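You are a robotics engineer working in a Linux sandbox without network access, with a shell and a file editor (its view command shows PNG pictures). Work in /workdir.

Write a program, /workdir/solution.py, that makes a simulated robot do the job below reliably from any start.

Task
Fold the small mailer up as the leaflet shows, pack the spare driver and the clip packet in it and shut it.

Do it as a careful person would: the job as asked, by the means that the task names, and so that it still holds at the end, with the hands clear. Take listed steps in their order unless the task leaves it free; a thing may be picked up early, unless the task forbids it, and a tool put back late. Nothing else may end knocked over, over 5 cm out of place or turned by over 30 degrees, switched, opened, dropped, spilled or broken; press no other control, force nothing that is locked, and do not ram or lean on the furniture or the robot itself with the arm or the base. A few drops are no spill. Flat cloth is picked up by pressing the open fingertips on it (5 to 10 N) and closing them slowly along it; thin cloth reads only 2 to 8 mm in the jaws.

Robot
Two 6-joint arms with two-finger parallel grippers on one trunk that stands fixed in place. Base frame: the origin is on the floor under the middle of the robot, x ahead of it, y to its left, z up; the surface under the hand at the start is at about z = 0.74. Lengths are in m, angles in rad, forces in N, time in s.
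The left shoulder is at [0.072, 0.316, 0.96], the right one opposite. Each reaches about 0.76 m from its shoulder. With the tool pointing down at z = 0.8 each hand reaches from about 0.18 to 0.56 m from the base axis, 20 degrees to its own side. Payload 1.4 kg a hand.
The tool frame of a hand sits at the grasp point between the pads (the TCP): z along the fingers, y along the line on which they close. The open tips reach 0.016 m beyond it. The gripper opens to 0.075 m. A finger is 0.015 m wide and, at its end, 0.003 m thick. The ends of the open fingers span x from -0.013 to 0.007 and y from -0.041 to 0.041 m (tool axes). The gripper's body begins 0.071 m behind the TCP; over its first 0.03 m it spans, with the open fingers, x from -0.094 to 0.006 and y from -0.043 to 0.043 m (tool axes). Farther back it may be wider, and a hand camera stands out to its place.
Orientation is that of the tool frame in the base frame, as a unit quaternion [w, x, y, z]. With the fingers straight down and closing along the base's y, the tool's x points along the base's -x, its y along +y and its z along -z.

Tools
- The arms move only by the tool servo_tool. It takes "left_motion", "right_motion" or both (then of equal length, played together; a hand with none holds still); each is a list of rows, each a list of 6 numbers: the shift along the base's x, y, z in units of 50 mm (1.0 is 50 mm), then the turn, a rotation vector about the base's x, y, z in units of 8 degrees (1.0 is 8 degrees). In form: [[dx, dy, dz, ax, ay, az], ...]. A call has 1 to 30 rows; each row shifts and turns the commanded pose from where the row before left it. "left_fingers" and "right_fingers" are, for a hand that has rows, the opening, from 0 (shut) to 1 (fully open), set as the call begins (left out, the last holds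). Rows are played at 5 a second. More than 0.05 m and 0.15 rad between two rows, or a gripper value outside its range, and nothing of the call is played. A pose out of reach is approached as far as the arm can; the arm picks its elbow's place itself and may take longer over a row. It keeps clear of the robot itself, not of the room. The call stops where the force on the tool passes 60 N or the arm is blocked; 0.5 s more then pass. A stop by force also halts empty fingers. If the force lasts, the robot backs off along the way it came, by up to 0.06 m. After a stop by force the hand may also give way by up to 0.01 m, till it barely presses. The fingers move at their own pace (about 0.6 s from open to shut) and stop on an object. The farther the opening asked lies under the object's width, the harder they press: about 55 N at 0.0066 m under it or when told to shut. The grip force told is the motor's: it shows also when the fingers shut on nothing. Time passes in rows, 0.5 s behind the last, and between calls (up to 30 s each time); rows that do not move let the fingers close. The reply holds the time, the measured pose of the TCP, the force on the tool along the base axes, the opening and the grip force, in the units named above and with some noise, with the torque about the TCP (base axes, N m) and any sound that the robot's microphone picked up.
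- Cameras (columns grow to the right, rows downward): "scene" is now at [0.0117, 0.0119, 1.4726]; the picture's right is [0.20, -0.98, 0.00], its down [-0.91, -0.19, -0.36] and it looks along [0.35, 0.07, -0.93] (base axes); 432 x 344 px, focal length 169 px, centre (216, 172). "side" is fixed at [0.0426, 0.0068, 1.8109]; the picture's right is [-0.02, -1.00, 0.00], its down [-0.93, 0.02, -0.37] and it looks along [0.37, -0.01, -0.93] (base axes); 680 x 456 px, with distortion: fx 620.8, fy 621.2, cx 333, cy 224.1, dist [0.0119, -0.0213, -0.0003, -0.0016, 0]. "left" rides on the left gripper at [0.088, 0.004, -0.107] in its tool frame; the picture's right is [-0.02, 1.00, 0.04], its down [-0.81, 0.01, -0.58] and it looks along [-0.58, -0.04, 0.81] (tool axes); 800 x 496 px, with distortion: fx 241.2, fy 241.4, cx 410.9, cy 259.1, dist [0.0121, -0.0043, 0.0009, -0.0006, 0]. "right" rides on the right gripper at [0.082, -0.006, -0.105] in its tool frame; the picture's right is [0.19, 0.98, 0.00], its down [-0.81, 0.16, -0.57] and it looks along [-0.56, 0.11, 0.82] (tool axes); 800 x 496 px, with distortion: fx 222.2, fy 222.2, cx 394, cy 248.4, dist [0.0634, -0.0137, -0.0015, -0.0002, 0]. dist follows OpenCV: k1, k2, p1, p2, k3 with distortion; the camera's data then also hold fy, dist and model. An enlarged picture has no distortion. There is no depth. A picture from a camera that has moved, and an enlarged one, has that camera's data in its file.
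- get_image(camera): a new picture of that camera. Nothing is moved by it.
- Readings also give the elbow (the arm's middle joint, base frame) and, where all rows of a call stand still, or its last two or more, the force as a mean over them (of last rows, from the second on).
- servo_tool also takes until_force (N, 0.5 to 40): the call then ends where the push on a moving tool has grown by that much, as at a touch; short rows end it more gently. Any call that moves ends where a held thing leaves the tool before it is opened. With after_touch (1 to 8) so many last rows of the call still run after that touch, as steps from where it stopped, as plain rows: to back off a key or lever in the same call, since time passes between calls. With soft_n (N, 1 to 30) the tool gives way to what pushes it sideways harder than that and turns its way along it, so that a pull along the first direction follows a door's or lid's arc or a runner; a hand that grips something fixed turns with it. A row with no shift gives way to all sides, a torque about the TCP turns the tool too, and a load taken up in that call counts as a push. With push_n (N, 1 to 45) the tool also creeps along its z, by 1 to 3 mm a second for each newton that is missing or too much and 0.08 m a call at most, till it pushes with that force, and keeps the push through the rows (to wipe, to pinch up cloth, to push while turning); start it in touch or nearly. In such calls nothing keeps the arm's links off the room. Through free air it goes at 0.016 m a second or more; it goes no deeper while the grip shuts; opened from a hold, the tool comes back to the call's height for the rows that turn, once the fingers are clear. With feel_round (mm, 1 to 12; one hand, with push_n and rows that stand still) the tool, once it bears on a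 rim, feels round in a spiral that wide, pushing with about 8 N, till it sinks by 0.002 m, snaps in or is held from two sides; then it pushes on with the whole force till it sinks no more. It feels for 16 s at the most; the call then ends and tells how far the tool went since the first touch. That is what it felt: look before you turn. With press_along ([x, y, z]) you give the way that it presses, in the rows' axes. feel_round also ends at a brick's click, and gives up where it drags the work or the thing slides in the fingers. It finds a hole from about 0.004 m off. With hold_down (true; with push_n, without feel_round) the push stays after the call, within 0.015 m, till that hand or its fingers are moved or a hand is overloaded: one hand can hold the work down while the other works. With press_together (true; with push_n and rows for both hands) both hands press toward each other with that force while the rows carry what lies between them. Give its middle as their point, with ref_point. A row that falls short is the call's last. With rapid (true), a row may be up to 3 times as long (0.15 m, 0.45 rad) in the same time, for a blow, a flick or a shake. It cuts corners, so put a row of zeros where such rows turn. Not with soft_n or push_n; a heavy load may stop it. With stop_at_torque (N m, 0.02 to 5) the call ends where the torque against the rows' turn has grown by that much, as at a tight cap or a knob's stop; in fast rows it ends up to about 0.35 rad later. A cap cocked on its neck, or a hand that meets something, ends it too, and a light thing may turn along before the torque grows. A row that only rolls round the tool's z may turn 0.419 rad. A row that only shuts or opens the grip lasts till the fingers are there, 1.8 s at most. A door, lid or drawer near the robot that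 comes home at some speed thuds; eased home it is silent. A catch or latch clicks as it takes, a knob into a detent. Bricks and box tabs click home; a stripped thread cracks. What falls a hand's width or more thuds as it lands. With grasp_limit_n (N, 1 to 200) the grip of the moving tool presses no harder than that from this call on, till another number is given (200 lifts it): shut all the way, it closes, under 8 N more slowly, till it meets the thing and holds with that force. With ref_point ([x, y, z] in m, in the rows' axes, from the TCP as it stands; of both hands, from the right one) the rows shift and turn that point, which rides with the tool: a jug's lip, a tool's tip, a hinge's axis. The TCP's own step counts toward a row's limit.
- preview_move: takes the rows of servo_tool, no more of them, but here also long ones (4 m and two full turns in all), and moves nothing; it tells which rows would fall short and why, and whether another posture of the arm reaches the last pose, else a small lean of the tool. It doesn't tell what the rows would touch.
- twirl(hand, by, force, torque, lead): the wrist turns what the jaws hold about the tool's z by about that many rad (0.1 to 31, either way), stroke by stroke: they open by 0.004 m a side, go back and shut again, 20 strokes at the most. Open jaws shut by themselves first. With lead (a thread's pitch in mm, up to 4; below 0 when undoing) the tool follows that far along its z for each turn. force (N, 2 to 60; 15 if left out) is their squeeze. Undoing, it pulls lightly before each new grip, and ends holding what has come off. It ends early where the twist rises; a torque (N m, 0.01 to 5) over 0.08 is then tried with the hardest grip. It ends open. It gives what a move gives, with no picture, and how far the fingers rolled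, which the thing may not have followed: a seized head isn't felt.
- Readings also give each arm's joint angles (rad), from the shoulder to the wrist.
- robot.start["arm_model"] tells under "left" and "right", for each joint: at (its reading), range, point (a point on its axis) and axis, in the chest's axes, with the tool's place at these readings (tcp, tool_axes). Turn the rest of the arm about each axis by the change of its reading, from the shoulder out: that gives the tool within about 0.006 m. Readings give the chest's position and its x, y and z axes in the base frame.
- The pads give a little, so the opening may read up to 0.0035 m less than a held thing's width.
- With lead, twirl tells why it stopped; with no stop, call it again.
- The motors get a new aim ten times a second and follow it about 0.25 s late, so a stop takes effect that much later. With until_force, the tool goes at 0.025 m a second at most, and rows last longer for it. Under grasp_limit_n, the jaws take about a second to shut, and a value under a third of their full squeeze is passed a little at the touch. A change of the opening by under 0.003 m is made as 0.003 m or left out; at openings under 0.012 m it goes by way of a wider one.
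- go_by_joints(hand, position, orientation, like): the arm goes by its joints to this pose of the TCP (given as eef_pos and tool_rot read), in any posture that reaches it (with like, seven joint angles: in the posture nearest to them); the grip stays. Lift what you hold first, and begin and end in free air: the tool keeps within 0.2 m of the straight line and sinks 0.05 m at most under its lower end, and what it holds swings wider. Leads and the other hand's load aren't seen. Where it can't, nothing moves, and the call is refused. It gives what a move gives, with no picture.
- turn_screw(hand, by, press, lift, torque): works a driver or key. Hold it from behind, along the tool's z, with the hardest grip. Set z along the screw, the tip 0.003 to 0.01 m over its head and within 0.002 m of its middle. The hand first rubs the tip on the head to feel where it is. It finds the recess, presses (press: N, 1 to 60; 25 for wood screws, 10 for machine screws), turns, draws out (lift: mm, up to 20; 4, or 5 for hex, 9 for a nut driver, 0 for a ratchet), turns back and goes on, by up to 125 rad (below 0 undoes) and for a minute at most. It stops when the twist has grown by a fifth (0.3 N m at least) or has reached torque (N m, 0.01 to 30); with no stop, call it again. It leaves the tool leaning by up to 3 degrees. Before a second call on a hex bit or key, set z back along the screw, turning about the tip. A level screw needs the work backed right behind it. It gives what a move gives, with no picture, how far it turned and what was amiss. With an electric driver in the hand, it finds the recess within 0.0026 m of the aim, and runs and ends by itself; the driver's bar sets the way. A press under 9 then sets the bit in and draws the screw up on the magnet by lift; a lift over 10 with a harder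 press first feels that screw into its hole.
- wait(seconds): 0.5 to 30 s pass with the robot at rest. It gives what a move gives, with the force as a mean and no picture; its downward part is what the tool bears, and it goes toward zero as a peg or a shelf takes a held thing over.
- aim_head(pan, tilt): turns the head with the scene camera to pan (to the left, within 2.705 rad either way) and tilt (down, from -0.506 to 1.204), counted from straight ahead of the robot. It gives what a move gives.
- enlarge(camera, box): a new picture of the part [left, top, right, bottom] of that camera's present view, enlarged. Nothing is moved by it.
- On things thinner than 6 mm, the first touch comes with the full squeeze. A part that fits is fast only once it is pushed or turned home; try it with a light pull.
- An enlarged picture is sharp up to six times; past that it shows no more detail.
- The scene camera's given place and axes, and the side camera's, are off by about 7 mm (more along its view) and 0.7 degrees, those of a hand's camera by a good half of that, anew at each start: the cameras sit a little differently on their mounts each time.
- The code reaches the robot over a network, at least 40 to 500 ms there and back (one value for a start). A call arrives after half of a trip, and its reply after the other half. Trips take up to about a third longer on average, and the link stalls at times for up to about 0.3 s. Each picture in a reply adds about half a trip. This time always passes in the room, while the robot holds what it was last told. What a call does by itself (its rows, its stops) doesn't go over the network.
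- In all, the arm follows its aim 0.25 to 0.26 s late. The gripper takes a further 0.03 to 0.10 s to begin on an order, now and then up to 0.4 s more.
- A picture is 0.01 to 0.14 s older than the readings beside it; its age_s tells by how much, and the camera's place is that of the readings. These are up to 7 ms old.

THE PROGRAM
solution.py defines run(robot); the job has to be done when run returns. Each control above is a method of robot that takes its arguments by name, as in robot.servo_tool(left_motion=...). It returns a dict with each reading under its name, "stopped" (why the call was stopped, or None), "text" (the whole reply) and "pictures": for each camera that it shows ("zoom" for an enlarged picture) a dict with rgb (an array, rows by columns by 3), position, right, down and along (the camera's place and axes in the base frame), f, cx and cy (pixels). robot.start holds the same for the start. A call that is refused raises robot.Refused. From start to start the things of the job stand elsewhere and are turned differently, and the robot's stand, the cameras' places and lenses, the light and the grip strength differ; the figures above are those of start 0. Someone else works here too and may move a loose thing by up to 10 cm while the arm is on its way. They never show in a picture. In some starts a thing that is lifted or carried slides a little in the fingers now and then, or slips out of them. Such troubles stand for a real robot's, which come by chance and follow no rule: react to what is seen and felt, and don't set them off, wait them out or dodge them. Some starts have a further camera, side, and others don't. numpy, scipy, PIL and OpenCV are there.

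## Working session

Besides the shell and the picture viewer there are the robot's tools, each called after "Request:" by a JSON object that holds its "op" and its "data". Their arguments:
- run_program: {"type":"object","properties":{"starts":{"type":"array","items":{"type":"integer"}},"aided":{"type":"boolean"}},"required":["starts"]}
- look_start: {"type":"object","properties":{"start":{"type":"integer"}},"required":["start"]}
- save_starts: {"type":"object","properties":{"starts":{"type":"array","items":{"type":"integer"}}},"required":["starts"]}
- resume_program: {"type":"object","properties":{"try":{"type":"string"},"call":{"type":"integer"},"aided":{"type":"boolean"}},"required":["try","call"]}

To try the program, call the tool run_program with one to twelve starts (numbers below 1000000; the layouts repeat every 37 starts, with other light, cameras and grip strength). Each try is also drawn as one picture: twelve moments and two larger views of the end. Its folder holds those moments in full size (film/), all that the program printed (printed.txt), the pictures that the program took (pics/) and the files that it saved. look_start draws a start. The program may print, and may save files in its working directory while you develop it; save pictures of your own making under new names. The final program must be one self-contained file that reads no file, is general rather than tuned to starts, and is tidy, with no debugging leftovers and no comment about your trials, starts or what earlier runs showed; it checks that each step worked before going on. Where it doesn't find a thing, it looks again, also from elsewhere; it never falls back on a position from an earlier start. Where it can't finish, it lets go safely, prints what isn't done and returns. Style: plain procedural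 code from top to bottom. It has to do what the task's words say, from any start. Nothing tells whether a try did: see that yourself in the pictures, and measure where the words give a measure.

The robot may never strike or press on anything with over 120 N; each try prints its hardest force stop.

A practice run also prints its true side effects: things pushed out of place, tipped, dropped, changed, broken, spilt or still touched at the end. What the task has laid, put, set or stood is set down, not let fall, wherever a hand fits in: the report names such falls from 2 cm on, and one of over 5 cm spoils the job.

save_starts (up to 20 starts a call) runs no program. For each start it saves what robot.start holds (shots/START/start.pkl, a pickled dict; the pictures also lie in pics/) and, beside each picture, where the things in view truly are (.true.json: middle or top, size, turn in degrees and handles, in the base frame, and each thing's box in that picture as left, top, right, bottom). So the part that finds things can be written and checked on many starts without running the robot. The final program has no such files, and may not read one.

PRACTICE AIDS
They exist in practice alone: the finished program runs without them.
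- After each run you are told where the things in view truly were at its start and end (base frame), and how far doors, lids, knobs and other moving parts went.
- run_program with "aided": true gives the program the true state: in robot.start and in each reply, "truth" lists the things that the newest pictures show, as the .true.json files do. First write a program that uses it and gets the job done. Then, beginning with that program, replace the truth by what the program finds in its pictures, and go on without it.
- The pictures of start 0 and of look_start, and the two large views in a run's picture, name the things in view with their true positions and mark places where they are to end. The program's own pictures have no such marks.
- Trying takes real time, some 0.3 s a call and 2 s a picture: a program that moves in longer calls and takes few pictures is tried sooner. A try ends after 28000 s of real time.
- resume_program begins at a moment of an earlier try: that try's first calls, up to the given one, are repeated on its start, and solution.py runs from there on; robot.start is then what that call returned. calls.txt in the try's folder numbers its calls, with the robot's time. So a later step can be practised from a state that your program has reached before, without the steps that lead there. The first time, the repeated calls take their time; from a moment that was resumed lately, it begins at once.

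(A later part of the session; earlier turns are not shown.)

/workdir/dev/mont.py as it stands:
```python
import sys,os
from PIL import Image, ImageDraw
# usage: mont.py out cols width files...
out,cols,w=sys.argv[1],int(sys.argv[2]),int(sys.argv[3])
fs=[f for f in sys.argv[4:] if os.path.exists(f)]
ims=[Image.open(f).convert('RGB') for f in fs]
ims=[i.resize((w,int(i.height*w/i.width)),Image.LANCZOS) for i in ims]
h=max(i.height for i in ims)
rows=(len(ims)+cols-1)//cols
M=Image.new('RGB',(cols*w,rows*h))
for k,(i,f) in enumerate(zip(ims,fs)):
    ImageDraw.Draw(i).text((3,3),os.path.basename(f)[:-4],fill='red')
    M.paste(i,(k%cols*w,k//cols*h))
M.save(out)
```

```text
truly, at the start (base frame, m): small mailer middle [0.394, -0.047, 0.742], turned -161.0 degrees; spare driver middle [0.296, 0.189, 0.751], turned 77.0 degrees; small mailer inside top [0.395, -0.051, 0.744], turned -161.0 degrees; clip packet middle [0.537, -0.315, 0.749], turned 159.0 degrees; small mailer front wall middle [0.368, 0.029, 0.742], turned to 0.0 degrees (shut 90.0, open 0.0); small mailer right front ear middle [0.267, -0.007, 0.742], turned to -0.0 degrees (shut 90.0, open 0.0); small mailer left front ear middle [0.47, 0.062, 0.742], turned to -0.0 degrees (shut 90.0, open 0.0); small mailer right outer wall middle [0.283, -0.085, 0.742], turned to -0.0 degrees (shut 90.0, open 0.0); small mailer right wall top middle [0.252, -0.096, 0.742], turned to -0.0 degrees (shut 90.0, open 0.0); small mailer left outer wall middle [0.505, -0.009, 0.742], turned to -0.0 degrees (shut 90.0, open 0.0); small mailer right inner wall middle [0.222, -0.106, 0.742], turned to -0.0 degrees (shut 90.0, open 0.0); small mailer left wall top middle [0.536, 0.001, 0.742], turned to -0.0 degrees (shut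 90.0, open 0.0); small mailer back wall middle [0.42, -0.124, 0.742], turned to -0.0 degrees (shut 90.0, open 0.0); small mailer right back ear middle [0.318, -0.157, 0.742], turned to 0.0 degrees (shut 90.0, open 0.0); small mailer left inner wall middle [0.566, 0.011, 0.742], turned to -0.0 degrees (shut 90.0, open 0.0); small mailer left back ear middle [0.521, -0.088, 0.742], turned to 0.0 degrees (shut 90.0, open 0.0)
truly, at the end (base frame, m): small mailer middle [0.419, 0.004, 0.742], turned -91.0 degrees; spare driver middle [0.435, 0.002, 0.754], turned -91.0 degrees; small mailer inside top [0.423, 0.004, 0.744], turned -91.0 degrees; clip packet middle [0.432, 0.002, 0.771], turned 90.0 degrees; small mailer left wall top middle [0.42, 0.089, 0.801], turned to 82.6 degrees (shut 90.0, open 0.0); small mailer right wall top middle [0.417, -0.081, 0.801], turned to 87.7 degrees (shut 90.0, open 0.0); small mailer left front ear middle [0.391, 0.09, 0.77], turned to 89.4 degrees (shut 90.0, open 0.0); small mailer left outer wall middle [0.42, 0.093, 0.772], turned to 89.6 degrees (shut 90.0, open 0.0); small mailer left inner wall middle [0.42, 0.086, 0.773], turned to 96.6 degrees (shut 90.0, open 0.0); small mailer right front ear middle [0.388, -0.08, 0.77], turned to 89.4 degrees (shut 90.0, open 0.0); small mailer left lid wing middle [0.421, 0.081, 0.777], turned to 89.0 degrees (shut 90.0, open 0.0); small mailer right outer wall middle [0.417, -0.084, 0.772], turned to 89.5 degrees (shut 90.0, open 0.0); small mailer left back ear middle [0.449, 0.089, 0.77], turned to 89.5 degrees (shut 90.0, open 0.0); small mailer right inner wall middle [0.417, -0.077, 0.773], turned to 91.6 degrees (shut 90.0, open 0.0); small mailer right lid wing middle [0.418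, -0.073, 0.777], turned to 89.0 degrees (shut 90.0, open 0.0); small mailer right back ear middle [0.446, -0.081, 0.77], turned to 89.5 degrees (shut 90.0, open 0.0)
truly, parts that move: small mailer front wall turns from 90 (shut) to 0 (open) degrees: 0 at the start, 0 to 154.1 on the way, 89.2 at the end; small mailer right front ear turns from 90 (shut) to 0 (open) degrees: -0 at the start, -56 to 151 on the way, 89.4 at the end; small mailer left front ear turns from 90 (shut) to 0 (open) degrees: -0 at the start, -52.4 to 151.9 on the way, 89.4 at the end; small mailer right outer wall turns from 90 (shut) to 0 (open) degrees: -0 at the start, -0.1 to 90.4 on the way, 89.5 at the end; small mailer right wall top turns from 90 (shut) to 0 (open) degrees: -0 at the start, -0 to 98.1 on the way, 87.7 at the end; small mailer left outer wall turns from 90 (shut) to 0 (open) degrees: -0 at the start, -0.1 to 90.4 on the way, 89.6 at the end; small mailer right inner wall turns from 90 (shut) to 0 (open) degrees: -0 at the start, -0.5 to 111 on the way, 91.6 at the end; small mailer left wall top turns from 90 (shut) to 0 (open) degrees: -0 at the start, -0 to 98.8 on the way, 82.6 at the end

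start 419: the program ran to its end; ended at 1415 s after 603 calls; force stops 0; side effects: none; picture: runs/109_start419/film.png
truly, at the start (base frame, m): small mailer middle [0.486, -0.1, 0.735], turned -125.0 degrees; spare driver middle [0.507, 0.117, 0.743], turned -176.0 degrees; small mailer inside top [0.489, -0.102, 0.736], turned -125.0 degrees; clip packet middle [0.495, -0.42, 0.741], turned -133.0 degrees; small mailer right inner wall middle [0.381, -0.248, 0.735], turned to -0.0 degrees (shut 90.0, open 0.0); small mailer right wall top middle [0.399, -0.222, 0.735], turned to -0.0 degrees (shut 90.0, open 0.0)
truly, at the end (base frame, m): small mailer middle [0.436, 0.008, 0.735], turned -90.0 degrees; spare driver middle [0.45, 0.004, 0.746], turned 89.0 degrees; small mailer inside top [0.44, 0.008, 0.736], turned -90.0 degrees; clip packet middle [0.451, 0.01, 0.764], turned -89.0 degrees; small mailer left wall top middle [0.437, 0.094, 0.793], turned to 92.6 degrees (shut 90.0, open 0.0); small mailer left front ear middle [0.408, 0.094, 0.763], turned to 89.4 degrees (shut 90.0, open 0.0); small mailer right wall top middle [0.436, -0.077, 0.793], turned to 85.5 degrees (shut 90.0, open 0.0); small mailer left outer wall middle [0.437, 0.097, 0.764], turned to 89.5 degrees (shut 90.0, open 0.0); small mailer right front ear middle [0.406, -0.077, 0.763], turned to 89.4 degrees (shut 90.0, open 0.0); small mailer left inner wall middle [0.437, 0.09, 0.764], turned to 86.7 degrees (shut 90.0, open 0.0); small mailer right outer wall middle [0.436, -0.08, 0.764], turned to 89.5 degrees (shut 90.0, open 0.0); small mailer left lid wing middle [0.438, 0.086, 0.77], turned to 88.9 degrees (shut 90.0, open 0.0); small mailer right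 inner wall middle [0.436, -0.073, 0.765], turned to 93.8 degrees (shut 90.0, open 0.0); small mailer left back ear middle [0.465, 0.093, 0.762], turned to 89.5 degrees (shut 90.0, open 0.0); small mailer right lid wing middle [0.437, -0.064, 0.77], turned to 102.8 degrees (shut 90.0, open 0.0); small mailer right back ear middle [0.464, -0.077, 0.762], turned to 89.5 degrees (shut 90.0, open 0.0)
truly, parts that move: small mailer right inner wall turns from 90 (shut) to 0 (open) degrees: -0 at the start, -0.4 to 103.4 on the way, 93.8 at the end; small mailer right wall top turns from 90 (shut) to 0 (open) degrees: -0 at the start, -0 to 98.4 on the way, 85.5 at the end; small mailer right outer wall turns from 90 (shut) to 0 (open) degrees: -0 at the start, -1.3 to 90.4 on the way, 89.5 at the end; small mailer right back ear turns from 90 (shut) to 0 (open) degrees: 0 at the start, -26.2 to 146.3 on the way, 89.5 at the end; small mailer right front ear turns from 90 (shut) to 0 (open) degrees: -0 at the start, -57.3 to 157 on the way, 89.4 at the end; small mailer right lid wing turns from 90 (shut) to 0 (open) degrees: 0 at the start, -0.7 to 172 on the way, 102.8 at the end; small mailer back wall turns from 90 (shut) to 0 (open) degrees: -0 at the start, -0.1 to 148.3 on the way, 91.2 at the end; small mailer front wall turns from 90 (shut) to 0 (open) degrees: 0 at the start, 0 to 154.5 on the way, 89.3 at the end

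start 420: the program ran to its end; ended at 1165 s after 591 calls; force stops 0; side effects: none; picture: runs/109_start420/film.png
truly, at the start (base frame, m): small mailer middle [0.436, -0.203, 0.743], turned -32.0 degrees; spare driver middle [0.572, 0.225, 0.75], turned -55.0 degrees; small mailer inside top [0.438, -0.199, 0.745], turned -32.0 degrees; clip packet middle [0.344, -0.399, 0.75], turned 53.0 degrees; small mailer front wall middle [0.394, -0.271, 0.743], turned to 0.0 degrees (shut 90.0, open 0.0); small mailer left front ear middle [0.303, -0.214, 0.743], turned to -0.0 degrees (shut 90.0, open 0.0); small mailer left outer wall middle [0.336, -0.141, 0.743], turned to -0.0 degrees (shut 90.0, open 0.0); small mailer right front ear middle [0.486, -0.326, 0.743], turned to -0.0 degrees (shut 90.0, open 0.0); small mailer left wall top middle [0.309, -0.124, 0.743], turned to -0.0 degrees (shut 90.0, open 0.0); small mailer right outer wall middle [0.536, -0.264, 0.743], turned to -0.0 degrees (shut 90.0, open 0.0); small mailer left inner wall middle [0.282, -0.108, 0.743], turned to -0.0 degrees (shut 90.0, open 0.0); small mailer back wall middle [0.479, -0.134, 0.743], turned to -0.0 degrees (shut 90.0, open 0.0); small mailer left back ear middle [0.386, -0.079, 0.743], turned to 0.0 degrees (shut 90.0, open 0.0); small mailer right wall top middle [0.564, -0.281, 0.743], turned to -0.0 degrees (shut 90.0, open 0.0); small mailer right back ear middle [0.569, -0.192, 0.743], turned to 0.0 degrees (shut 90.0, open 0.0); small mailer right inner wall middle [0.591, -0.298, 0.743], turned to -0.0 degrees (shut 90.0, open 0.0)
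truly, at the end (base frame, m): small mailer middle [0.418, 0.004, 0.743], turned -91.0 degrees; spare driver middle [0.435, -0.002, 0.753], turned 89.0 degrees; small mailer inside top [0.422, 0.004, 0.745], turned -91.0 degrees; clip packet middle [0.434, 0.006, 0.771], turned 90.0 degrees; small mailer left wall top middle [0.42, 0.089, 0.802], turned to 80.9 degrees (shut 90.0, open 0.0); small mailer right wall top middle [0.417, -0.081, 0.802], turned to 82.5 degrees (shut 90.0, open 0.0); small mailer left front ear middle [0.391, 0.09, 0.771], turned to 89.4 degrees (shut 90.0, open 0.0); small mailer left outer wall middle [0.42, 0.093, 0.773], turned to 89.6 degrees (shut 90.0, open 0.0); small mailer right front ear middle [0.387, -0.08, 0.771], turned to 89.4 degrees (shut 90.0, open 0.0); small mailer right outer wall middle [0.417, -0.084, 0.773], turned to 89.6 degrees (shut 90.0, open 0.0); small mailer left inner wall middle [0.42, 0.086, 0.774], turned to 98.3 degrees (shut 90.0, open 0.0); small mailer left lid wing middle [0.421, 0.082, 0.778], turned to 89.0 degrees (shut 90.0, open 0.0); small mailer right inner wall middle [0.417, -0.077, 0.774], turned to 96.7 degrees (shut 90.0, open 0.0); small mailer right lid wing middle [0.418, -0.072, 0.778], turned to 90.9 degrees (shut 90.0, open 0.0); small mailer left back ear middle [0.449, 0.089, 0.771], turned to 89.5 degrees (shut 90.0, open 0.0); small mailer right back ear middle [0.445, -0.081, 0.771], turned to 89.5 degrees (shut 90.0, open 0.0)
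truly, parts that move: small mailer front wall turns from 90 (shut) to 0 (open) degrees: 0 at the start, 0 to 153.9 on the way, 89.3 at the end; small mailer left front ear turns from 90 (shut) to 0 (open) degrees: -0 at the start, -55.3 to 151.4 on the way, 89.4 at the end; small mailer left outer wall turns from 90 (shut) to 0 (open) degrees: -0 at the start, -0.1 to 90.4 on the way, 89.6 at the end; small mailer right front ear turns from 90 (shut) to 0 (open) degrees: -0 at the start, -51.5 to 155.3 on the way, 89.4 at the end; small mailer left wall top turns from 90 (shut) to 0 (open) degrees: -0 at the start, -0 to 99.3 on the way, 80.9 at the end; small mailer right outer wall turns from 90 (shut) to 0 (open) degrees: -0 at the start, -0.1 to 90.5 on the way, 89.6 at the end; small mailer left inner wall turns from 90 (shut) to 0 (open) degrees: -0 at the start, -0 to 109.8 on the way, 98.3 at the end; small mailer back wall turns from 90 (shut) to 0 (open) degrees: -0 at the start, -0 to 159.5 on the way, 91.2 at the end

start 421: the program ran to its end; ended at 1166 s after 590 calls; force stops 0; side effects: none; picture: runs/109_start421/film.png
truly, at the start (base frame, m): small mailer middle [0.47, -0.174, 0.742], turned 15.0 degrees; spare driver middle [0.607, 0.267, 0.75], turned -141.0 degrees; small mailer inside top [0.469, -0.17, 0.743], turned 15.0 degrees; clip packet middle [0.373, -0.358, 0.748], turned -50.0 degrees; small mailer left inner wall middle [0.295, -0.22, 0.742], turned to -0.0 degrees (shut 90.0, open 0.0); small mailer left wall top middle [0.325, -0.212, 0.742], turned to -0.0 degrees (shut 90.0, open 0.0); small mailer left outer wall middle [0.357, -0.204, 0.742], turned to -0.0 degrees (shut 90.0, open 0.0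); small mailer left front ear middle [0.387, -0.278, 0.742], turned to -0.0 degrees (shut 90.0, open 0.0); small mailer left back ear middle [0.346, -0.125, 0.742], turned to 0.0 degrees (shut 90.0, open 0.0); small mailer front wall middle [0.491, -0.252, 0.742], turned to 0.0 degrees (shut 90.0, open 0.0); small mailer left lid wing middle [0.335, -0.044, 0.742], turned to 0.0 degrees (shut 90.0, open 0.0); small mailer back wall middle [0.45, -0.096, 0.742], turned to -0.0 degrees (shut 90.0, open 0.0); small mailer lid middle [0.43, -0.02, 0.742], turned to -0.0 degrees (shut 90.0, open 0.0); small mailer right front ear middle [0.594, -0.223, 0.742], turned to -0.0 degrees (shut 90.0, open 0.0); small mailer right outer wall middle [0.584, -0.144, 0.742], turned to -0.0 degrees (shut 90.0, open 0.0); small mailer right back ear middle [0.554, -0.07, 0.742], turned to 0.0 degrees (shut 90.0, open 0.0)
truly, at the end (base frame, m): small mailer middle [0.425, 0.002, 0.742], turned -90.0 degrees; spare driver middle [0.441, -0.006, 0.753], turned 89.0 degrees; small mailer inside top [0.429, 0.002, 0.743], turned -90.0 degrees; small mailer left wall top middle [0.425, 0.087, 0.8], turned to 82.5 degrees (shut 90.0, open 0.0); small mailer right wall top middle [0.424, -0.083, 0.8], turned to 94.5 degrees (shut 90.0, open 0.0); small mailer left front ear middle [0.396, 0.087, 0.77], turned to 89.4 degrees (shut 90.0, open 0.0); small mailer left outer wall middle [0.425, 0.091, 0.771], turned to 89.6 degrees (shut 90.0, open 0.0); small mailer right front ear middle [0.395, -0.083, 0.77], turned to 89.4 degrees (shut 90.0, open 0.0); small mailer right outer wall middle [0.424, -0.087, 0.771], turned to 89.5 degrees (shut 90.0, open 0.0); small mailer left inner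 wall middle [0.425, 0.083, 0.773], turned to 96.8 degrees (shut 90.0, open 0.0); small mailer left lid wing middle [0.426, 0.079, 0.776], turned to 89.0 degrees (shut 90.0, open 0.0); small mailer right inner wall middle [0.425, -0.079, 0.771], turned to 84.7 degrees (shut 90.0, open 0.0); small mailer right lid wing middle [0.426, -0.075, 0.776], turned to 91.0 degrees (shut 90.0, open 0.0); small mailer left back ear middle [0.454, 0.087, 0.769], turned to 89.5 degrees (shut 90.0, open 0.0); small mailer right back ear middle [0.453, -0.083, 0.769], turned to 89.5 degrees (shut 90.0, open 0.0); small mailer lid middle [0.425, 0.002, 0.798], turned to 91.5 degrees (shut 90.0, open 0.0)
truly, parts that move: small mailer left inner wall turns from 90 (shut) to 0 (open) degrees: -0 at the start, -0 to 111.4 on the way, 96.8 at the end; small mailer left wall top turns from 90 (shut) to 0 (open) degrees: -0 at the start, -0 to 98.8 on the way, 82.5 at the end; small mailer left outer wall turns from 90 (shut) to 0 (open) degrees: -0 at the start, -0.1 to 90.4 on the way, 89.6 at the end; small mailer left front ear turns from 90 (shut) to 0 (open) degrees: -0 at the start, -55.7 to 159.4 on the way, 89.4 at the end; small mailer left back ear turns from 90 (shut) to 0 (open) degrees: 0 at the start, -63.6 to 150.5 on the way, 89.5 at the end; small mailer front wall turns from 90 (shut) to 0 (open) degrees: 0 at the start, 0 to 154 on the way, 89.3 at the end; small mailer left lid wing turns from 90 (shut) to 0 (open) degrees: 0 at the start, -6.5 to 172 on the way, 89 at the end; small mailer back wall turns from 90 (shut) to 0 (open) degrees: -0 at the start, -0 to 158.8 on the way, 91.2 at the end

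start 422: the program ran to its end; ended at 1243 s after 600 calls; force stops 0; side effects: none; picture: runs/109_start422/film.png
truly, at the start (base frame, m): small mailer middle [0.492, -0.145, 0.745], turned -14.0 degrees; spare driver middle [0.545, 0.166, 0.752], turned -102.0 degrees; small mailer inside top [0.493, -0.141, 0.747], turned -14.0 degrees; clip packet middle [0.325, -0.495, 0.752], turned -72.0 degrees; small mailer left front ear middle [0.369, -0.197, 0.745], turned to -0.0 degrees (shut 90.0, open 0.0); small mailer left wall top middle [0.346, -0.11, 0.745], turned to -0.0 degrees (shut 90.0, open 0.0); small mailer left inner wall middle [0.316, -0.102, 0.745], turned to -0.0 degrees (shut 90.0, open 0.0); small mailer left outer wall middle [0.378, -0.117, 0.745], turned to -0.0 degrees (shut 90.0, open 0.0); small mailer front wall middle [0.473, -0.223, 0.745], turned to 0.0 degrees (shut 90.0, open 0.0); small mailer left back ear middle [0.406, -0.043, 0.745], turned to 0.0 degrees (shut 90.0, open 0.0); small mailer right front ear middle [0.577, -0.247, 0.745], turned to -0.0 degrees (shut 90.0, open 0.0); small mailer back wall middle [0.511, -0.067, 0.745], turned to -0.0 degrees (shut 90.0, open 0.0); small mailer right outer wall middle [0.606, -0.173, 0.745], turned to -0.0 degrees (shut 90.0, open 0.0); small mailer left lid wing middle [0.434, 0.033, 0.745], turned to 0.0 degrees (shut 90.0, open 0.0); small mailer right wall top middle [0.637, -0.181, 0.745], turned to -0.0 degrees (shut 90.0, open 0.0); small mailer lid middle [0.53, 0.01, 0.745], turned to -0.0 degrees (shut 90.0, open 0.0)
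truly, at the end (base frame, m): small mailer middle [0.411, 0.015, 0.745], turned -91.0 degrees; spare driver middle [0.43, 0.014, 0.755], turned 95.0 degrees; small mailer inside top [0.415, 0.015, 0.747], turned -91.0 degrees; clip packet middle [0.422, 0.018, 0.771], turned 91.0 degrees; small mailer left wall top middle [0.412, 0.1, 0.804], turned to 87.3 degrees (shut 90.0, open 0.0); small mailer left front ear middle [0.383, 0.101, 0.773], turned to 89.4 degrees (shut 90.0, open 0.0); small mailer left outer wall middle [0.412, 0.104, 0.775], turned to 89.5 degrees (shut 90.0, open 0.0); small mailer left inner wall middle [0.412, 0.097, 0.776], turned to 91.9 degrees (shut 90.0, open 0.0); small mailer right wall top middle [0.41, -0.07, 0.803], turned to 94.5 degrees (shut 90.0, open 0.0); small mailer left lid wing middle [0.413, 0.093, 0.78], turned to 89.0 degrees (shut 90.0, open 0.0); small mailer left back ear middle [0.441, 0.1, 0.773], turned to 89.5 degrees (shut 90.0, open 0.0); small mailer right front ear middle [0.38, -0.069, 0.773], turned to 89.4 degrees (shut 90.0, open 0.0); small mailer right outer wall middle [0.41, -0.073, 0.775], turned to 89.5 degrees (shut 90.0, open 0.0); small mailer right inner wall middle [0.41, -0.066, 0.775], turned to 84.8 degrees (shut 90.0, open 0.0); small mailer right lid wing middle [0.411, -0.062, 0.78], turned to 90.3 degrees (shut 90.0, open 0.0); small mailer right back ear middle [0.438, -0.07, 0.773], turned to 89.5 degrees (shut 90.0, open 0.0)
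truly, parts that move: small mailer left front ear turns from 90 (shut) to 0 (open) degrees: -0 at the start, -58.6 to 157 on the way, 89.4 at the end; small mailer left wall top turns from 90 (shut) to 0 (open) degrees: -0 at the start, -0 to 99.3 on the way, 87.3 at the end; small mailer left inner wall turns from 90 (shut) to 0 (open) degrees: -0 at the start, -0.4 to 110.6 on the way, 91.9 at the end; small mailer left outer wall turns from 90 (shut) to 0 (open) degrees: -0 at the start, -0.1 to 90.4 on the way, 89.5 at the end; small mailer front wall turns from 90 (shut) to 0 (open) degrees: 0 at the start, 0 to 154.9 on the way, 89.3 at the end; small mailer left back ear turns from 90 (shut) to 0 (open) degrees: 0 at the start, -27.8 to 149.6 on the way, 89.5 at the end; small mailer right front ear turns from 90 (shut) to 0 (open) degrees: -0 at the start, -52.7 to 154.8 on the way, 89.4 at the end; small mailer back wall turns from 90 (shut) to 0 (open) degrees: -0 at the start, -0 to 148.8 on the way, 91.2 at the end

start 423: the program ran to its end; ended at 1312 s after 591 calls; force stops 0; side effects: none; picture: runs/109_start423/film.png
truly, at the start (base frame, m): small mailer middle [0.461, 0.066, 0.735], turned -69.0 degrees; spare driver middle [0.463, -0.136, 0.742], turned -58.0 degrees; small mailer inside top [0.464, 0.067, 0.736], turned -69.0 degrees; clip packet middle [0.419, 0.393, 0.741], turned 6.0 degrees; small mailer left inner wall middle [0.397, 0.236, 0.735], turned to -0.0 degrees (shut 90.0, open 0.0); small mailer left wall top middle [0.408, 0.206, 0.735], turned to -0.0 degrees (shut 90.0, open 0.0); small mailer left outer wall middle [0.419, 0.176, 0.735], turned to -0.0 degrees (shut 90.0, open 0.0)
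truly, at the end (base frame, m): small mailer middle [0.437, 0.002, 0.735], turned -91.0 degrees; spare driver middle [0.454, 0.002, 0.745], turned -90.0 degrees; small mailer inside top [0.441, 0.001, 0.736], turned -91.0 degrees; clip packet middle [0.451, -0.003, 0.762], turned -91.0 degrees; small mailer right wall top middle [0.435, -0.084, 0.793], turned to 81.9 degrees (shut 90.0, open 0.0); small mailer left wall top middle [0.439, 0.087, 0.793], turned to 87.8 degrees (shut 90.0, open 0.0); small mailer left front ear middle [0.41, 0.087, 0.763], turned to 89.4 degrees (shut 90.0, open 0.0); small mailer right front ear middle [0.406, -0.083, 0.763], turned to 89.4 degrees (shut 90.0, open 0.0); small mailer right outer wall middle [0.435, -0.087, 0.764], turned to 89.6 degrees (shut 90.0, open 0.0); small mailer left outer wall middle [0.44, 0.09, 0.764], turned to 89.5 degrees (shut 90.0, open 0.0); small mailer right inner wall middle [0.435, -0.08, 0.766], turned to 97.3 degrees (shut 90.0, open 0.0); small mailer left inner wall middle [0.439, 0.083, 0.765], turned to 91.4 degrees (shut 90.0, open 0.0); small mailer left lid wing middle [0.44, 0.079, 0.769], turned to 89.0 degrees (shut 90.0, open 0.0); small mailer right lid wing middle [0.437, -0.072, 0.77], turned to 98.3 degrees (shut 90.0, open 0.0); small mailer right back ear middle [0.464, -0.084, 0.762], turned to 89.5 degrees (shut 90.0, open 0.0); small mailer left back ear middle [0.468, 0.086, 0.762], turned to 89.5 degrees (shut 90.0, open 0.0)
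truly, parts that move: small mailer left inner wall turns from 90 (shut) to 0 (open) degrees: -0 at the start, -0.1 to 110.8 on the way, 91.4 at the end; small mailer left wall top turns from 90 (shut) to 0 (open) degrees: -0 at the start, -0 to 99 on the way, 87.8 at the end; small mailer left outer wall turns from 90 (shut) to 0 (open) degrees: -0 at the start, -0.9 to 90.4 on the way, 89.5 at the end; small mailer left front ear turns from 90 (shut) to 0 (open) degrees: -0 at the start, -56.8 to 152.6 on the way, 89.4 at the end; small mailer left back ear turns from 90 (shut) to 0 (open) degrees: 0 at the start, -60.2 to 148 on the way, 89.5 at the end; small mailer left lid wing turns from 90 (shut) to 0 (open) degrees: 0 at the start, -3.4 to 172 on the way, 89 at the end; small mailer right front ear turns from 90 (shut) to 0 (open) degrees: -0 at the start, -53.1 to 157.2 on the way, 89.4 at the end; small mailer front wall turns from 90 (shut) to 0 (open) degrees: 0 at the start, 0 to 154.3 on the way, 89.3 at the end
```

```bash
cd /workdir; for s in $(seq 412 423); do echo "$s: [$(cat runs/109_start$s/printed.txt | head -c 300)]"; done; ls runs/109_start421; ls runs/109_start421/pics | grep png | tail -40; ls runs/109_start421/film; grep -n -i -E "stop|force" runs/109_start415/calls.txt | head -5 | cut -c1-300; head -5 runs/109_start415/calls.txt | cut -c1-300
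```

```text
412: []
413: []
414: []
415: []
416: []
417: []
418: []
419: []
420: []
421: []
422: []
423: []
calls.txt
film
film.png
pics
printed.txt
solution.py
135_right.png
137_right.png
139_right.png
142_right.png
144_right.png
146_right.png
149_right.png
151_right.png
153_scene.png
154_zoom.png
171_zoom.png
189_zoom.png
216_zoom.png
233_zoom.png
266_zoom.png
276_zoom.png
292_zoom.png
309_zoom.png
331_zoom.png
352_zoom.png
368_zoom.png
380_zoom.png
394_zoom.png
422_zoom.png
437_zoom.png
449_zoom.png
474_zoom.png
476_zoom.png
478_left.png
495_zoom.png
497_zoom.png
499_zoom.png
501_right.png
518_zoom.png
520_zoom.png
542_zoom.png
587_zoom.png
601_zoom.png
614_zoom.png
645_zoom.png
00_0s.png
01_39s.png
02_85s.png
03_111s.png
04_164s.png
05_252s.png
06_391s.png
07_515s.png
08_655s.png
09_774s.png
10_964s.png
11_1166s.png
1 2.2 s servo_tool
2 3.6 s aim_head
3 4.0 s get_image
4 4.7 s enlarge
5 7.9 s servo_tool
```

View /workdir/runs/109_start421/film.png

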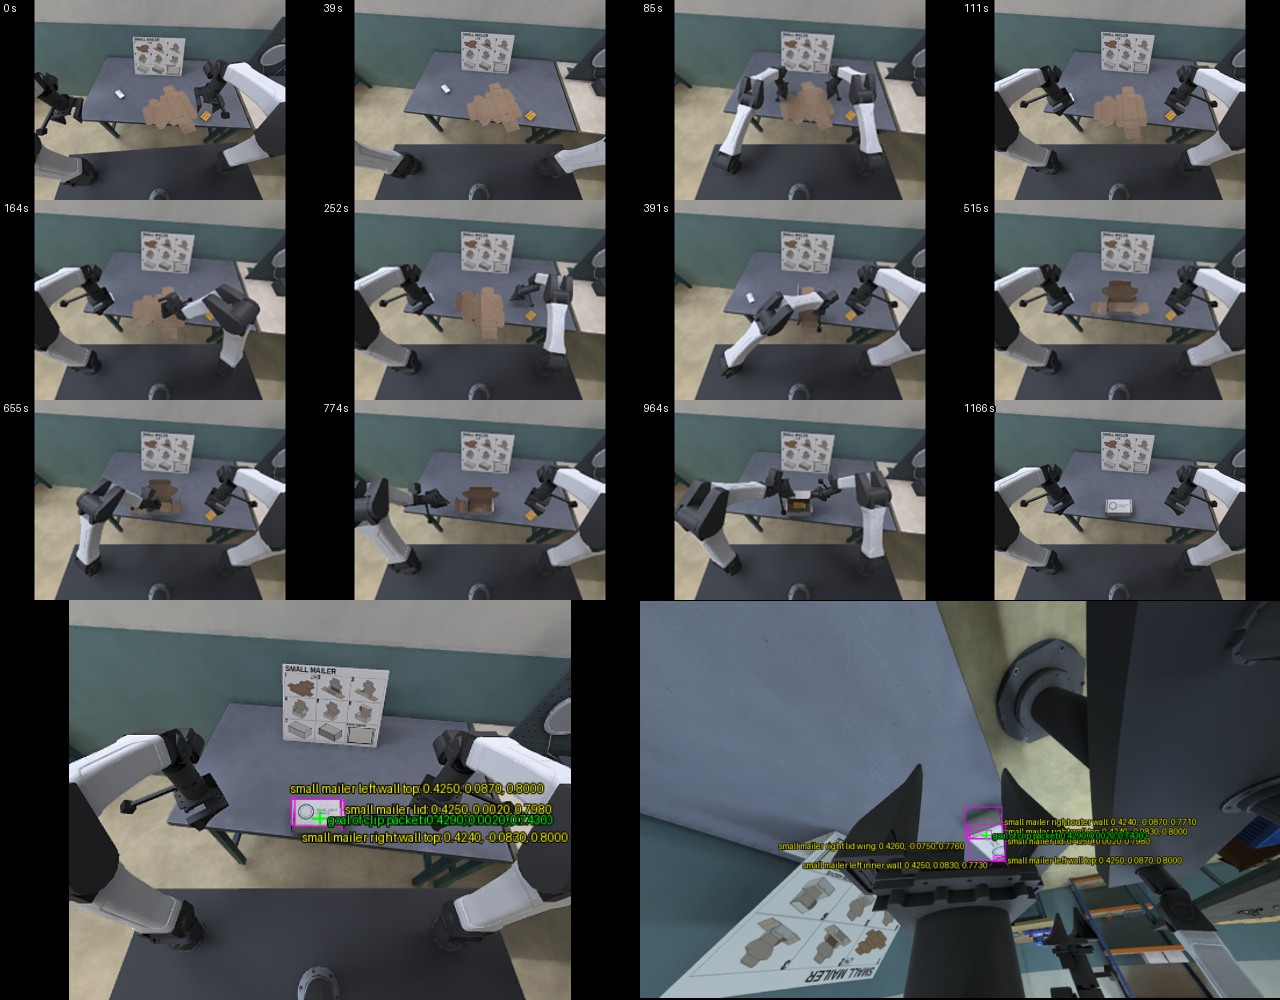

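```bash
cd /workdir && f=""; g=""; for s in $(seq 412 423); do z=($(ls runs/109_start$s/pics/*_zoom.png | sort -V)); n=${#z[@]}; f="$f ${z[$((n-1))]}"; g="$g ${z[$((n-6))]}"; done; python3 dev/mont.py v/a.png 4 360 $f; python3 dev/mont.py v/b.png 4 360 $g; awk '{ $1="";$2="";$3=""; print }' runs/109_start415/calls.txt | sort | uniq -c; ls runs/109_start415/pics | grep zoom.png | tr '\n' ' '
```

```text
      1    aim_head
     48    enlarge
     38    get_image
    527    servo_tool
     20    wait
004_zoom.png 007_zoom.png 029_zoom.png 031_zoom.png 034_zoom.png 035_zoom.png 036_zoom.png 039_zoom.png 063_zoom.png 065_zoom.png 067_zoom.png 085_zoom.png 102_zoom.png 118_zoom.png 134_zoom.png 136_zoom.png 174_zoom.png 191_zoom.png 208_zoom.png 234_zoom.png 251_zoom.png 283_zoom.png 293_zoom.png 309_zoom.png 331_zoom.png 332_zoom.png 342_zoom.png 358_zoom.png 379_zoom.png 401_zoom.png 417_zoom.png 429_zoom.png 442_zoom.png 470_zoom.png 485_zoom.png 497_zoom.png 524_zoom.png 526_zoom.png 545_zoom.png 547_zoom.png 549_zoom.png 567_zoom.png 569_zoom.png 591_zoom.png 636_zoom.png 649_zoom.png 663_zoom.png 693_zoom.png 
```

View /workdir/v/a.png

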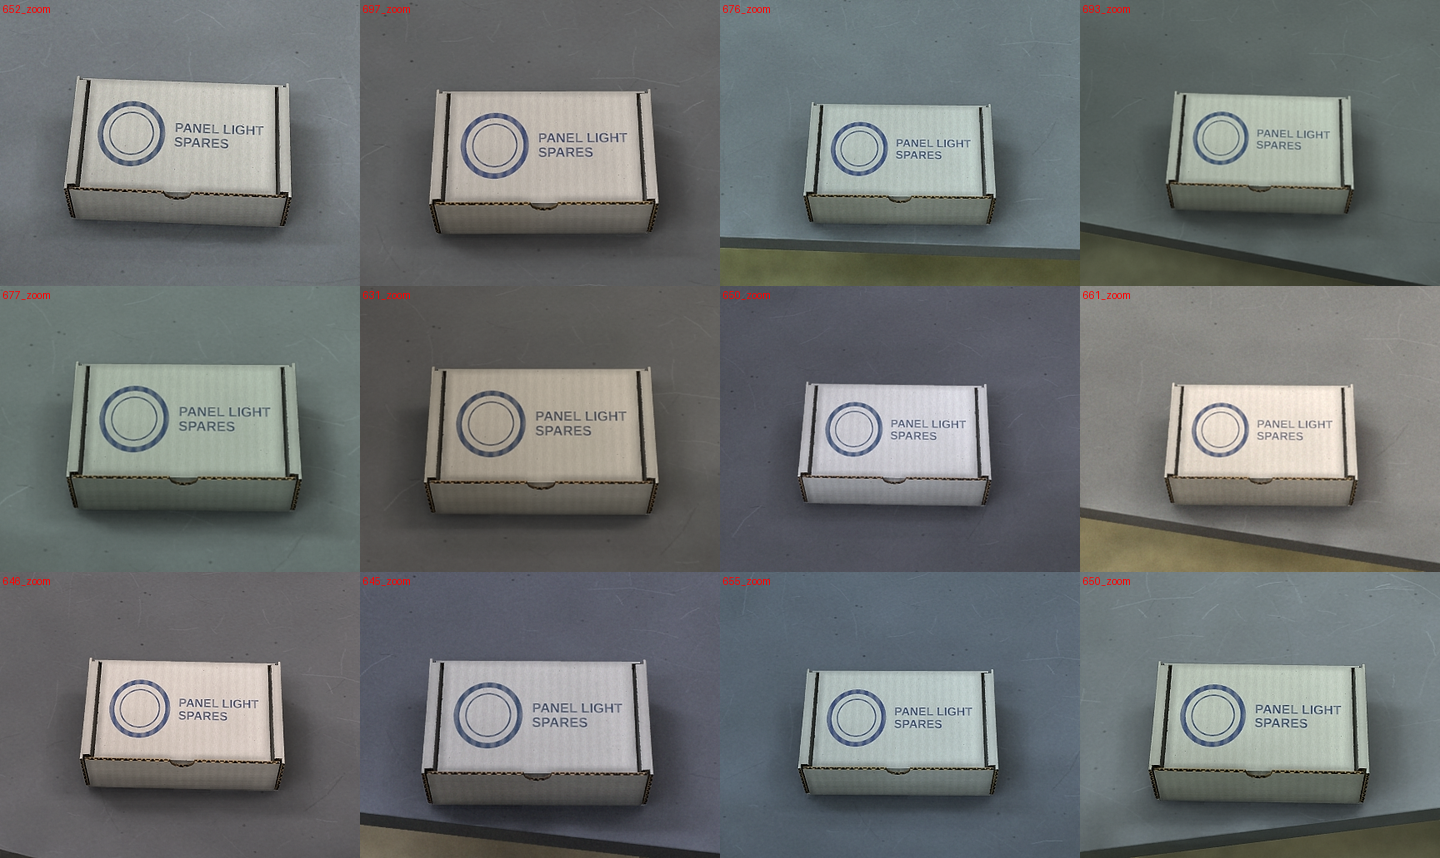

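View /workdir/v/b.png

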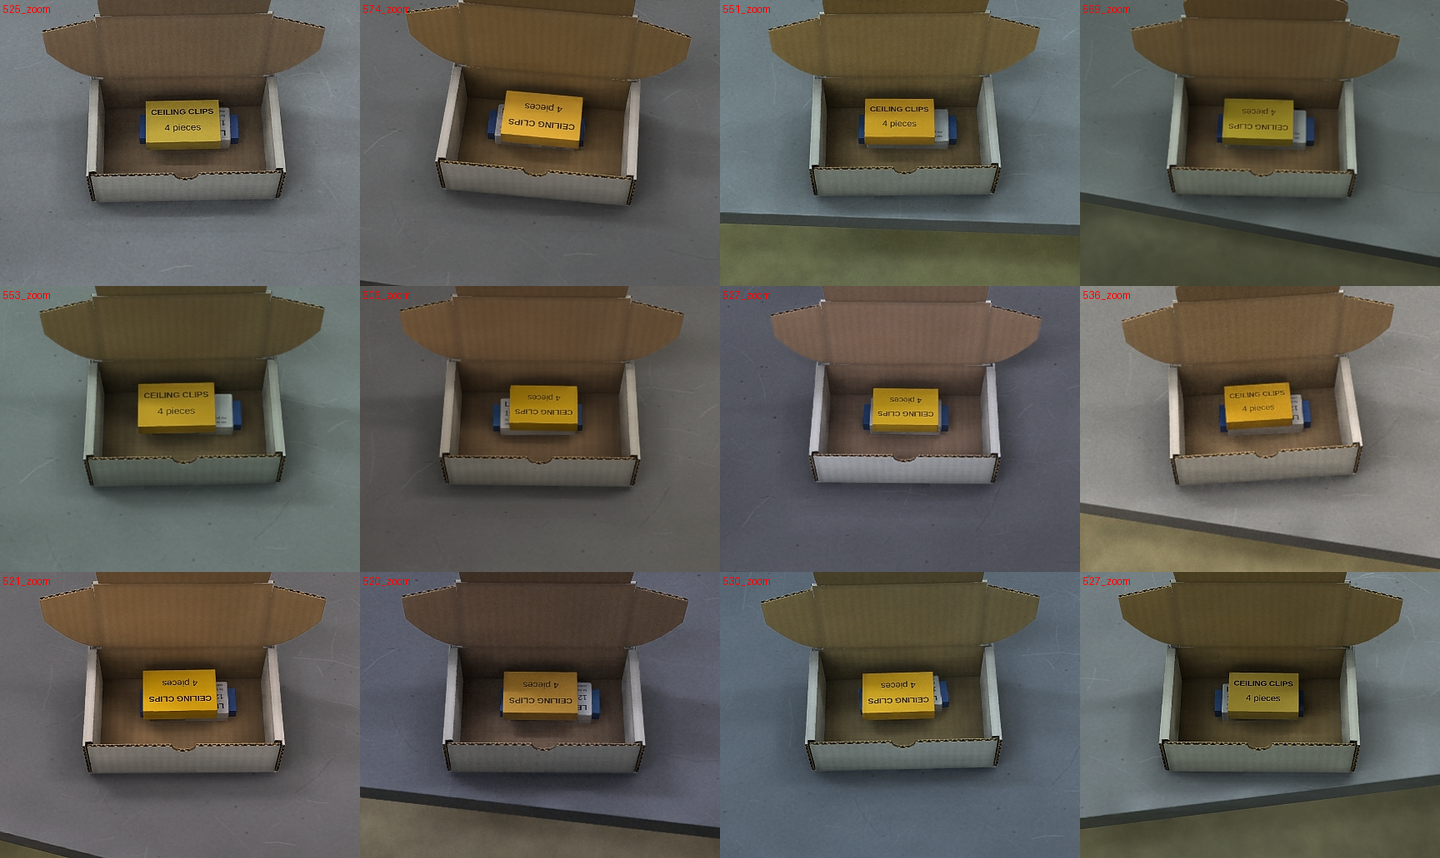

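```bash
cd /workdir && d=runs/109_start415/pics; python3 dev/mont.py v/a.png 4 380 $d/283_zoom.png $d/293_zoom.png $d/309_zoom.png $d/331_zoom.png $d/332_zoom.png $d/342_zoom.png $d/358_zoom.png $d/379_zoom.png; grep -n enlarge runs/109_start415/calls.txt | sed -n 21,29p; awk '$1>=268 && $1<=305' runs/109_start415/calls.txt | tr '\n' ';'; echo; for s in $(seq 412 423); do echo -n "$s: "; ls runs/109_start$s/pics | grep -E "\.png" | sort -V | awk -F'[_.]' '{printf "%d%s ", $1-p, ($2=="zoom"?"":substr($2,1,1)); p=$1}' | sed -E 's/^.*[0-9]+r 2s 1 //'; echo; done
```

```text
215:215 423.7 s enlarge
245:245 489.5 s enlarge
254:254 517.7 s enlarge
269:269 550.3 s enlarge
289:289 599.5 s enlarge
290:290 605.2 s enlarge
299:299 629.3 s enlarge
314:314 663.7 s enlarge
334:334 728.0 s enlarge
268 549.9 s servo_tool;269 550.3 s enlarge;270 557.9 s servo_tool;271 559.5 s servo_tool;272 561.6 s servo_tool;273 562.9 s servo_tool;274 565.6 s servo_tool;275 567.3 s servo_tool;276 568.9 s servo_tool;277 570.6 s servo_tool;278 572.8 s servo_tool;279 574.8 s servo_tool;280 578.0 s servo_tool;281 579.6 s servo_tool;282 582.1 s servo_tool;283 584.6 s servo_tool;284 586.3 s servo_tool;285 589.8 s servo_tool;286 591.4 s servo_tool;287 594.3 s servo_tool;288 599.1 s servo_tool;289 599.5 s enlarge;290 605.2 s enlarge;291 612.5 s servo_tool;292 615.0 s servo_tool;293 618.9 s servo_tool;294 620.6 s servo_tool;295 622.1 s servo_tool;296 623.7 s servo_tool;297 626.0 s servo_tool;298 628.9 s servo_tool;299 629.3 s enlarge;300 635.6 s servo_tool;301 637.2 s servo_tool;302 639.3 s servo_tool;303 640.6 s servo_tool;304 643.3 s servo_tool;305 645.0 s servo_tool;
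412: 17 17 26 17 32 10 16 16 22 22 16 12 14 25 16 11 26 2 2l 16 3 2 2r 16 2 22 46 13 14 32 
413: 17 17 27 17 32 10 16 16 22 22 16 12 14 25 16 9 16 12 27 2 2r 17 2 2 2l 16 2 22 46 13 13 29 
414: 17 17 27 16 33 10 16 16 22 21 16 12 14 25 16 12 25 2 2l 17 2 2 2r 17 2 21 46 13 14 31 
415: 17 17 26 17 32 10 16 22 1 10 16 21 22 16 12 13 28 15 12 27 2 2l 17 2 2 2r 16 2 22 45 13 14 30 
416: 17 18 26 16 17 33 10 16 16 22 22 16 12 18 25 16 12 25 2 2l 17 2 2 2r 15 3 21 46 13 14 30 
417: 17 18 26 17 33 10 16 16 23 21 16 12 14 25 16 12 25 2 2r 17 2 2 2l 17 2 22 46 13 14 30 
418: 17 17 27 17 32 10 16 16 22 22 16 12 14 25 16 12 25 2 2l 17 2 2 2r 16 2 21 45 14 13 30 
419: 17 17 27 17 32 10 16 16 22 22 16 12 14 25 16 11 26 2 2l 16 2 2 3r 15 2 22 46 13 14 30 
420: 17 18 26 17 33 10 16 17 22 21 16 12 14 28 15 12 27 2 3l 16 2 2 2r 16 2 22 45 14 13 31 
421: 17 18 27 17 33 10 16 17 22 21 16 12 14 28 15 12 25 2 2l 17 2 2 2r 17 2 22 45 14 13 31 
422: 17 18 27 17 34 10 17 16 22 22 16 12 14 25 16 12 25 25 2 2l 17 2 2 2r 17 2 22 45 14 13 31 
423: 17 18 27 16 33 10 16 16 22 22 16 12 14 28 15 12 25 2 2r 17 2 2 2l 17 2 21 45 14 13 30 
```

View /workdir/v/a.png

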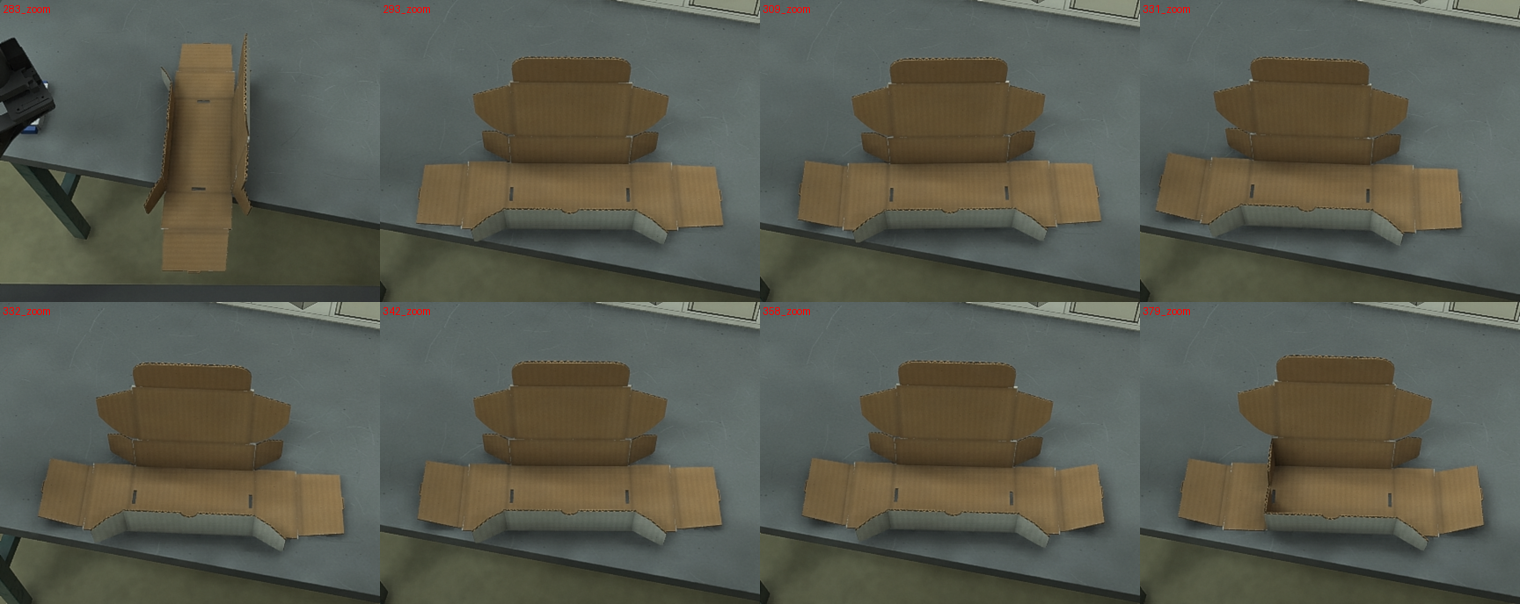

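```bash
cd /workdir && cat > solution.py <<'E'
def run(robot):
    print(robot.start['text'])
E
```

```text
(no output)
```

Request:
{"op": "resume_program", "data": {"try": "109_start415", "call": 279}}

```text
start 415: the program ran to its end; ended at 575 s after 0 calls; force stops 1, the hardest at 60 N; side effects: none; picture: runs/110_start415/film.png
truly, at the start (base frame, m): small mailer middle [0.478, -0.088, 0.734], turned -138.0 degrees; spare driver middle [0.463, 0.114, 0.742], turned 4.0 degrees; small mailer inside top [0.481, -0.091, 0.736], turned -138.0 degrees; clip packet middle [0.426, -0.367, 0.741], turned 9.0 degrees; small mailer right inner wall middle [0.343, -0.209, 0.734], turned to -0.0 degrees (shut 90.0, open 0.0); small mailer right lid wing middle [0.511, -0.273, 0.734], turned to 0.0 degrees (shut 90.0, open 0.0); small mailer right back ear middle [0.451, -0.219, 0.734], turned to 0.0 degrees (shut 90.0, open 0.0); small mailer right wall top middle [0.366, -0.188, 0.734], turned to -0.0 degrees (shut 90.0, open 0.0)
truly, at the end (base frame, m): small mailer middle [0.418, 0.011, 0.734], turned -90.0 degrees; spare driver middle [0.487, 0.37, 0.742], turned 0.0 degrees; small mailer inside top [0.422, 0.011, 0.736], turned -90.0 degrees; clip packet middle [0.426, -0.367, 0.741], turned 9.0 degrees; small mailer right inner wall middle [0.419, -0.169, 0.739], turned to 10.2 degrees (shut 90.0, open 0.0); small mailer right wall top middle [0.419, -0.138, 0.734], turned to 0.4 degrees (shut 90.0, open 0.0); small mailer right outer wall middle [0.419, -0.106, 0.734], turned to -0.0 degrees (shut 90.0, open 0.0); small mailer right front ear middle [0.357, -0.093, 0.762], turned to -30.1 degrees (shut 90.0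, open 0.0); small mailer right back ear middle [0.486, -0.092, 0.76], turned to -31.1 degrees (shut 90.0, open 0.0); small mailer right lid wing middle [0.487, -0.086, 0.841], turned to 0.2 degrees (shut 90.0, open 0.0); small mailer front wall middle [0.367, 0.011, 0.763], turned to 91.6 degrees (shut 90.0, open 0.0); small mailer back wall middle [0.474, 0.012, 0.763], turned to 81.4 degrees (shut 90.0, open 0.0); small mailer lid middle [0.486, 0.012, 0.841], turned to -0.4 degrees (shut 90.0, open 0.0); small mailer left inner wall middle [0.417, 0.191, 0.745], turned to 20.0 degrees (shut 90.0, open 0.0); small mailer tuck flap middle [0.491, 0.012, 0.915], turned to 15.6 degrees (shut 90.0, open 0.0); small mailer left wall top middle [0.417, 0.161, 0.735], turned to 0.7 degrees (shut 90.0, open 0.0)
truly, parts that move: small mailer right inner wall turns from 90 (shut) to 0 (open) degrees: -0 at the start, -0.4 to 21.1 on the way, 10.2 at the end; small mailer right lid wing turns from 90 (shut) to 0 (open) degrees: 0 at the start, 0 to 0.2 on the way, 0.2 at the end; small mailer right back ear turns from 90 (shut) to 0 (open) degrees: 0 at the start, -63.6 to 0 on the way, -31.1 at the end; small mailer right wall top turns from 90 (shut) to 0 (open) degrees: -0 at the start, -0 to 10.5 on the way, 0.4 at the end; small mailer right outer wall turns from 90 (shut) to 0 (open) degrees: -0 at the start, -0.2 to 0.7 on the way, -0 at the end; small mailer right front ear turns from 90 (shut) to 0 (open) degrees: -0 at the start, -55.7 to -0 on the way, -30.1 at the end; small mailer back wall turns from 90 (shut) to 0 (open) degrees: -0 at the start, -0 to 158.3 on the way, 81.4 at the end; small mailer lid turns from 90 (shut) to 0 (open) degrees: -0 at the start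, -6.9 to 9.7 on the way, -0.4 at the end
clock: 574.8
left_eef_pos: [0.3363, 0.3446, 0.9201]
left_tool_rot: [0.006, 0.468, 0.884, 0.003]
left_force: [0.8, -0.1, 0.0]
left_torque: [0.02, 0.01, 0.05]
left_finger_gap: 0.0751
left_finger_force: 0.1
left_joint angles: [-0.028, 0.126, 0.0, 1.93, 1.072, 1.569, -1.002]
left_elbow: [0.1131, 0.3019, 1.2221]
right_eef_pos: [0.3859, -0.156, 0.7683]
right_tool_rot: [0.11, -0.024, 0.954, -0.277]
right_force: [0.4, 0.5, -0.4]
right_torque: [-0.05, 0.04, 0.03]
right_finger_gap: 0.0515
right_finger_force: 0.0
right_joint angles: [0.618, 0.834, 0.0, 1.618, 0.838, 2.161, 0.614]
right_elbow: [0.236, -0.1752, 1.137]
right joints allow a turn about the tool's z of: [1.396, -2.793]
chest position: [0.0001, -0.0, 0.9601]
chest axes: [[1.0, 0.0, 0.0], [0.0, 1.0, 0.0], [0.0, 0.0, 1.0]]
head pan, tilt: [-0.002, 1.002]
stops so far: 1, the hardest at 60 N
stopped in row 4 (right hand): the force on the tool passed its limit at 60 N (the readings are from after the stop); the commanded pose is now the measured one
```

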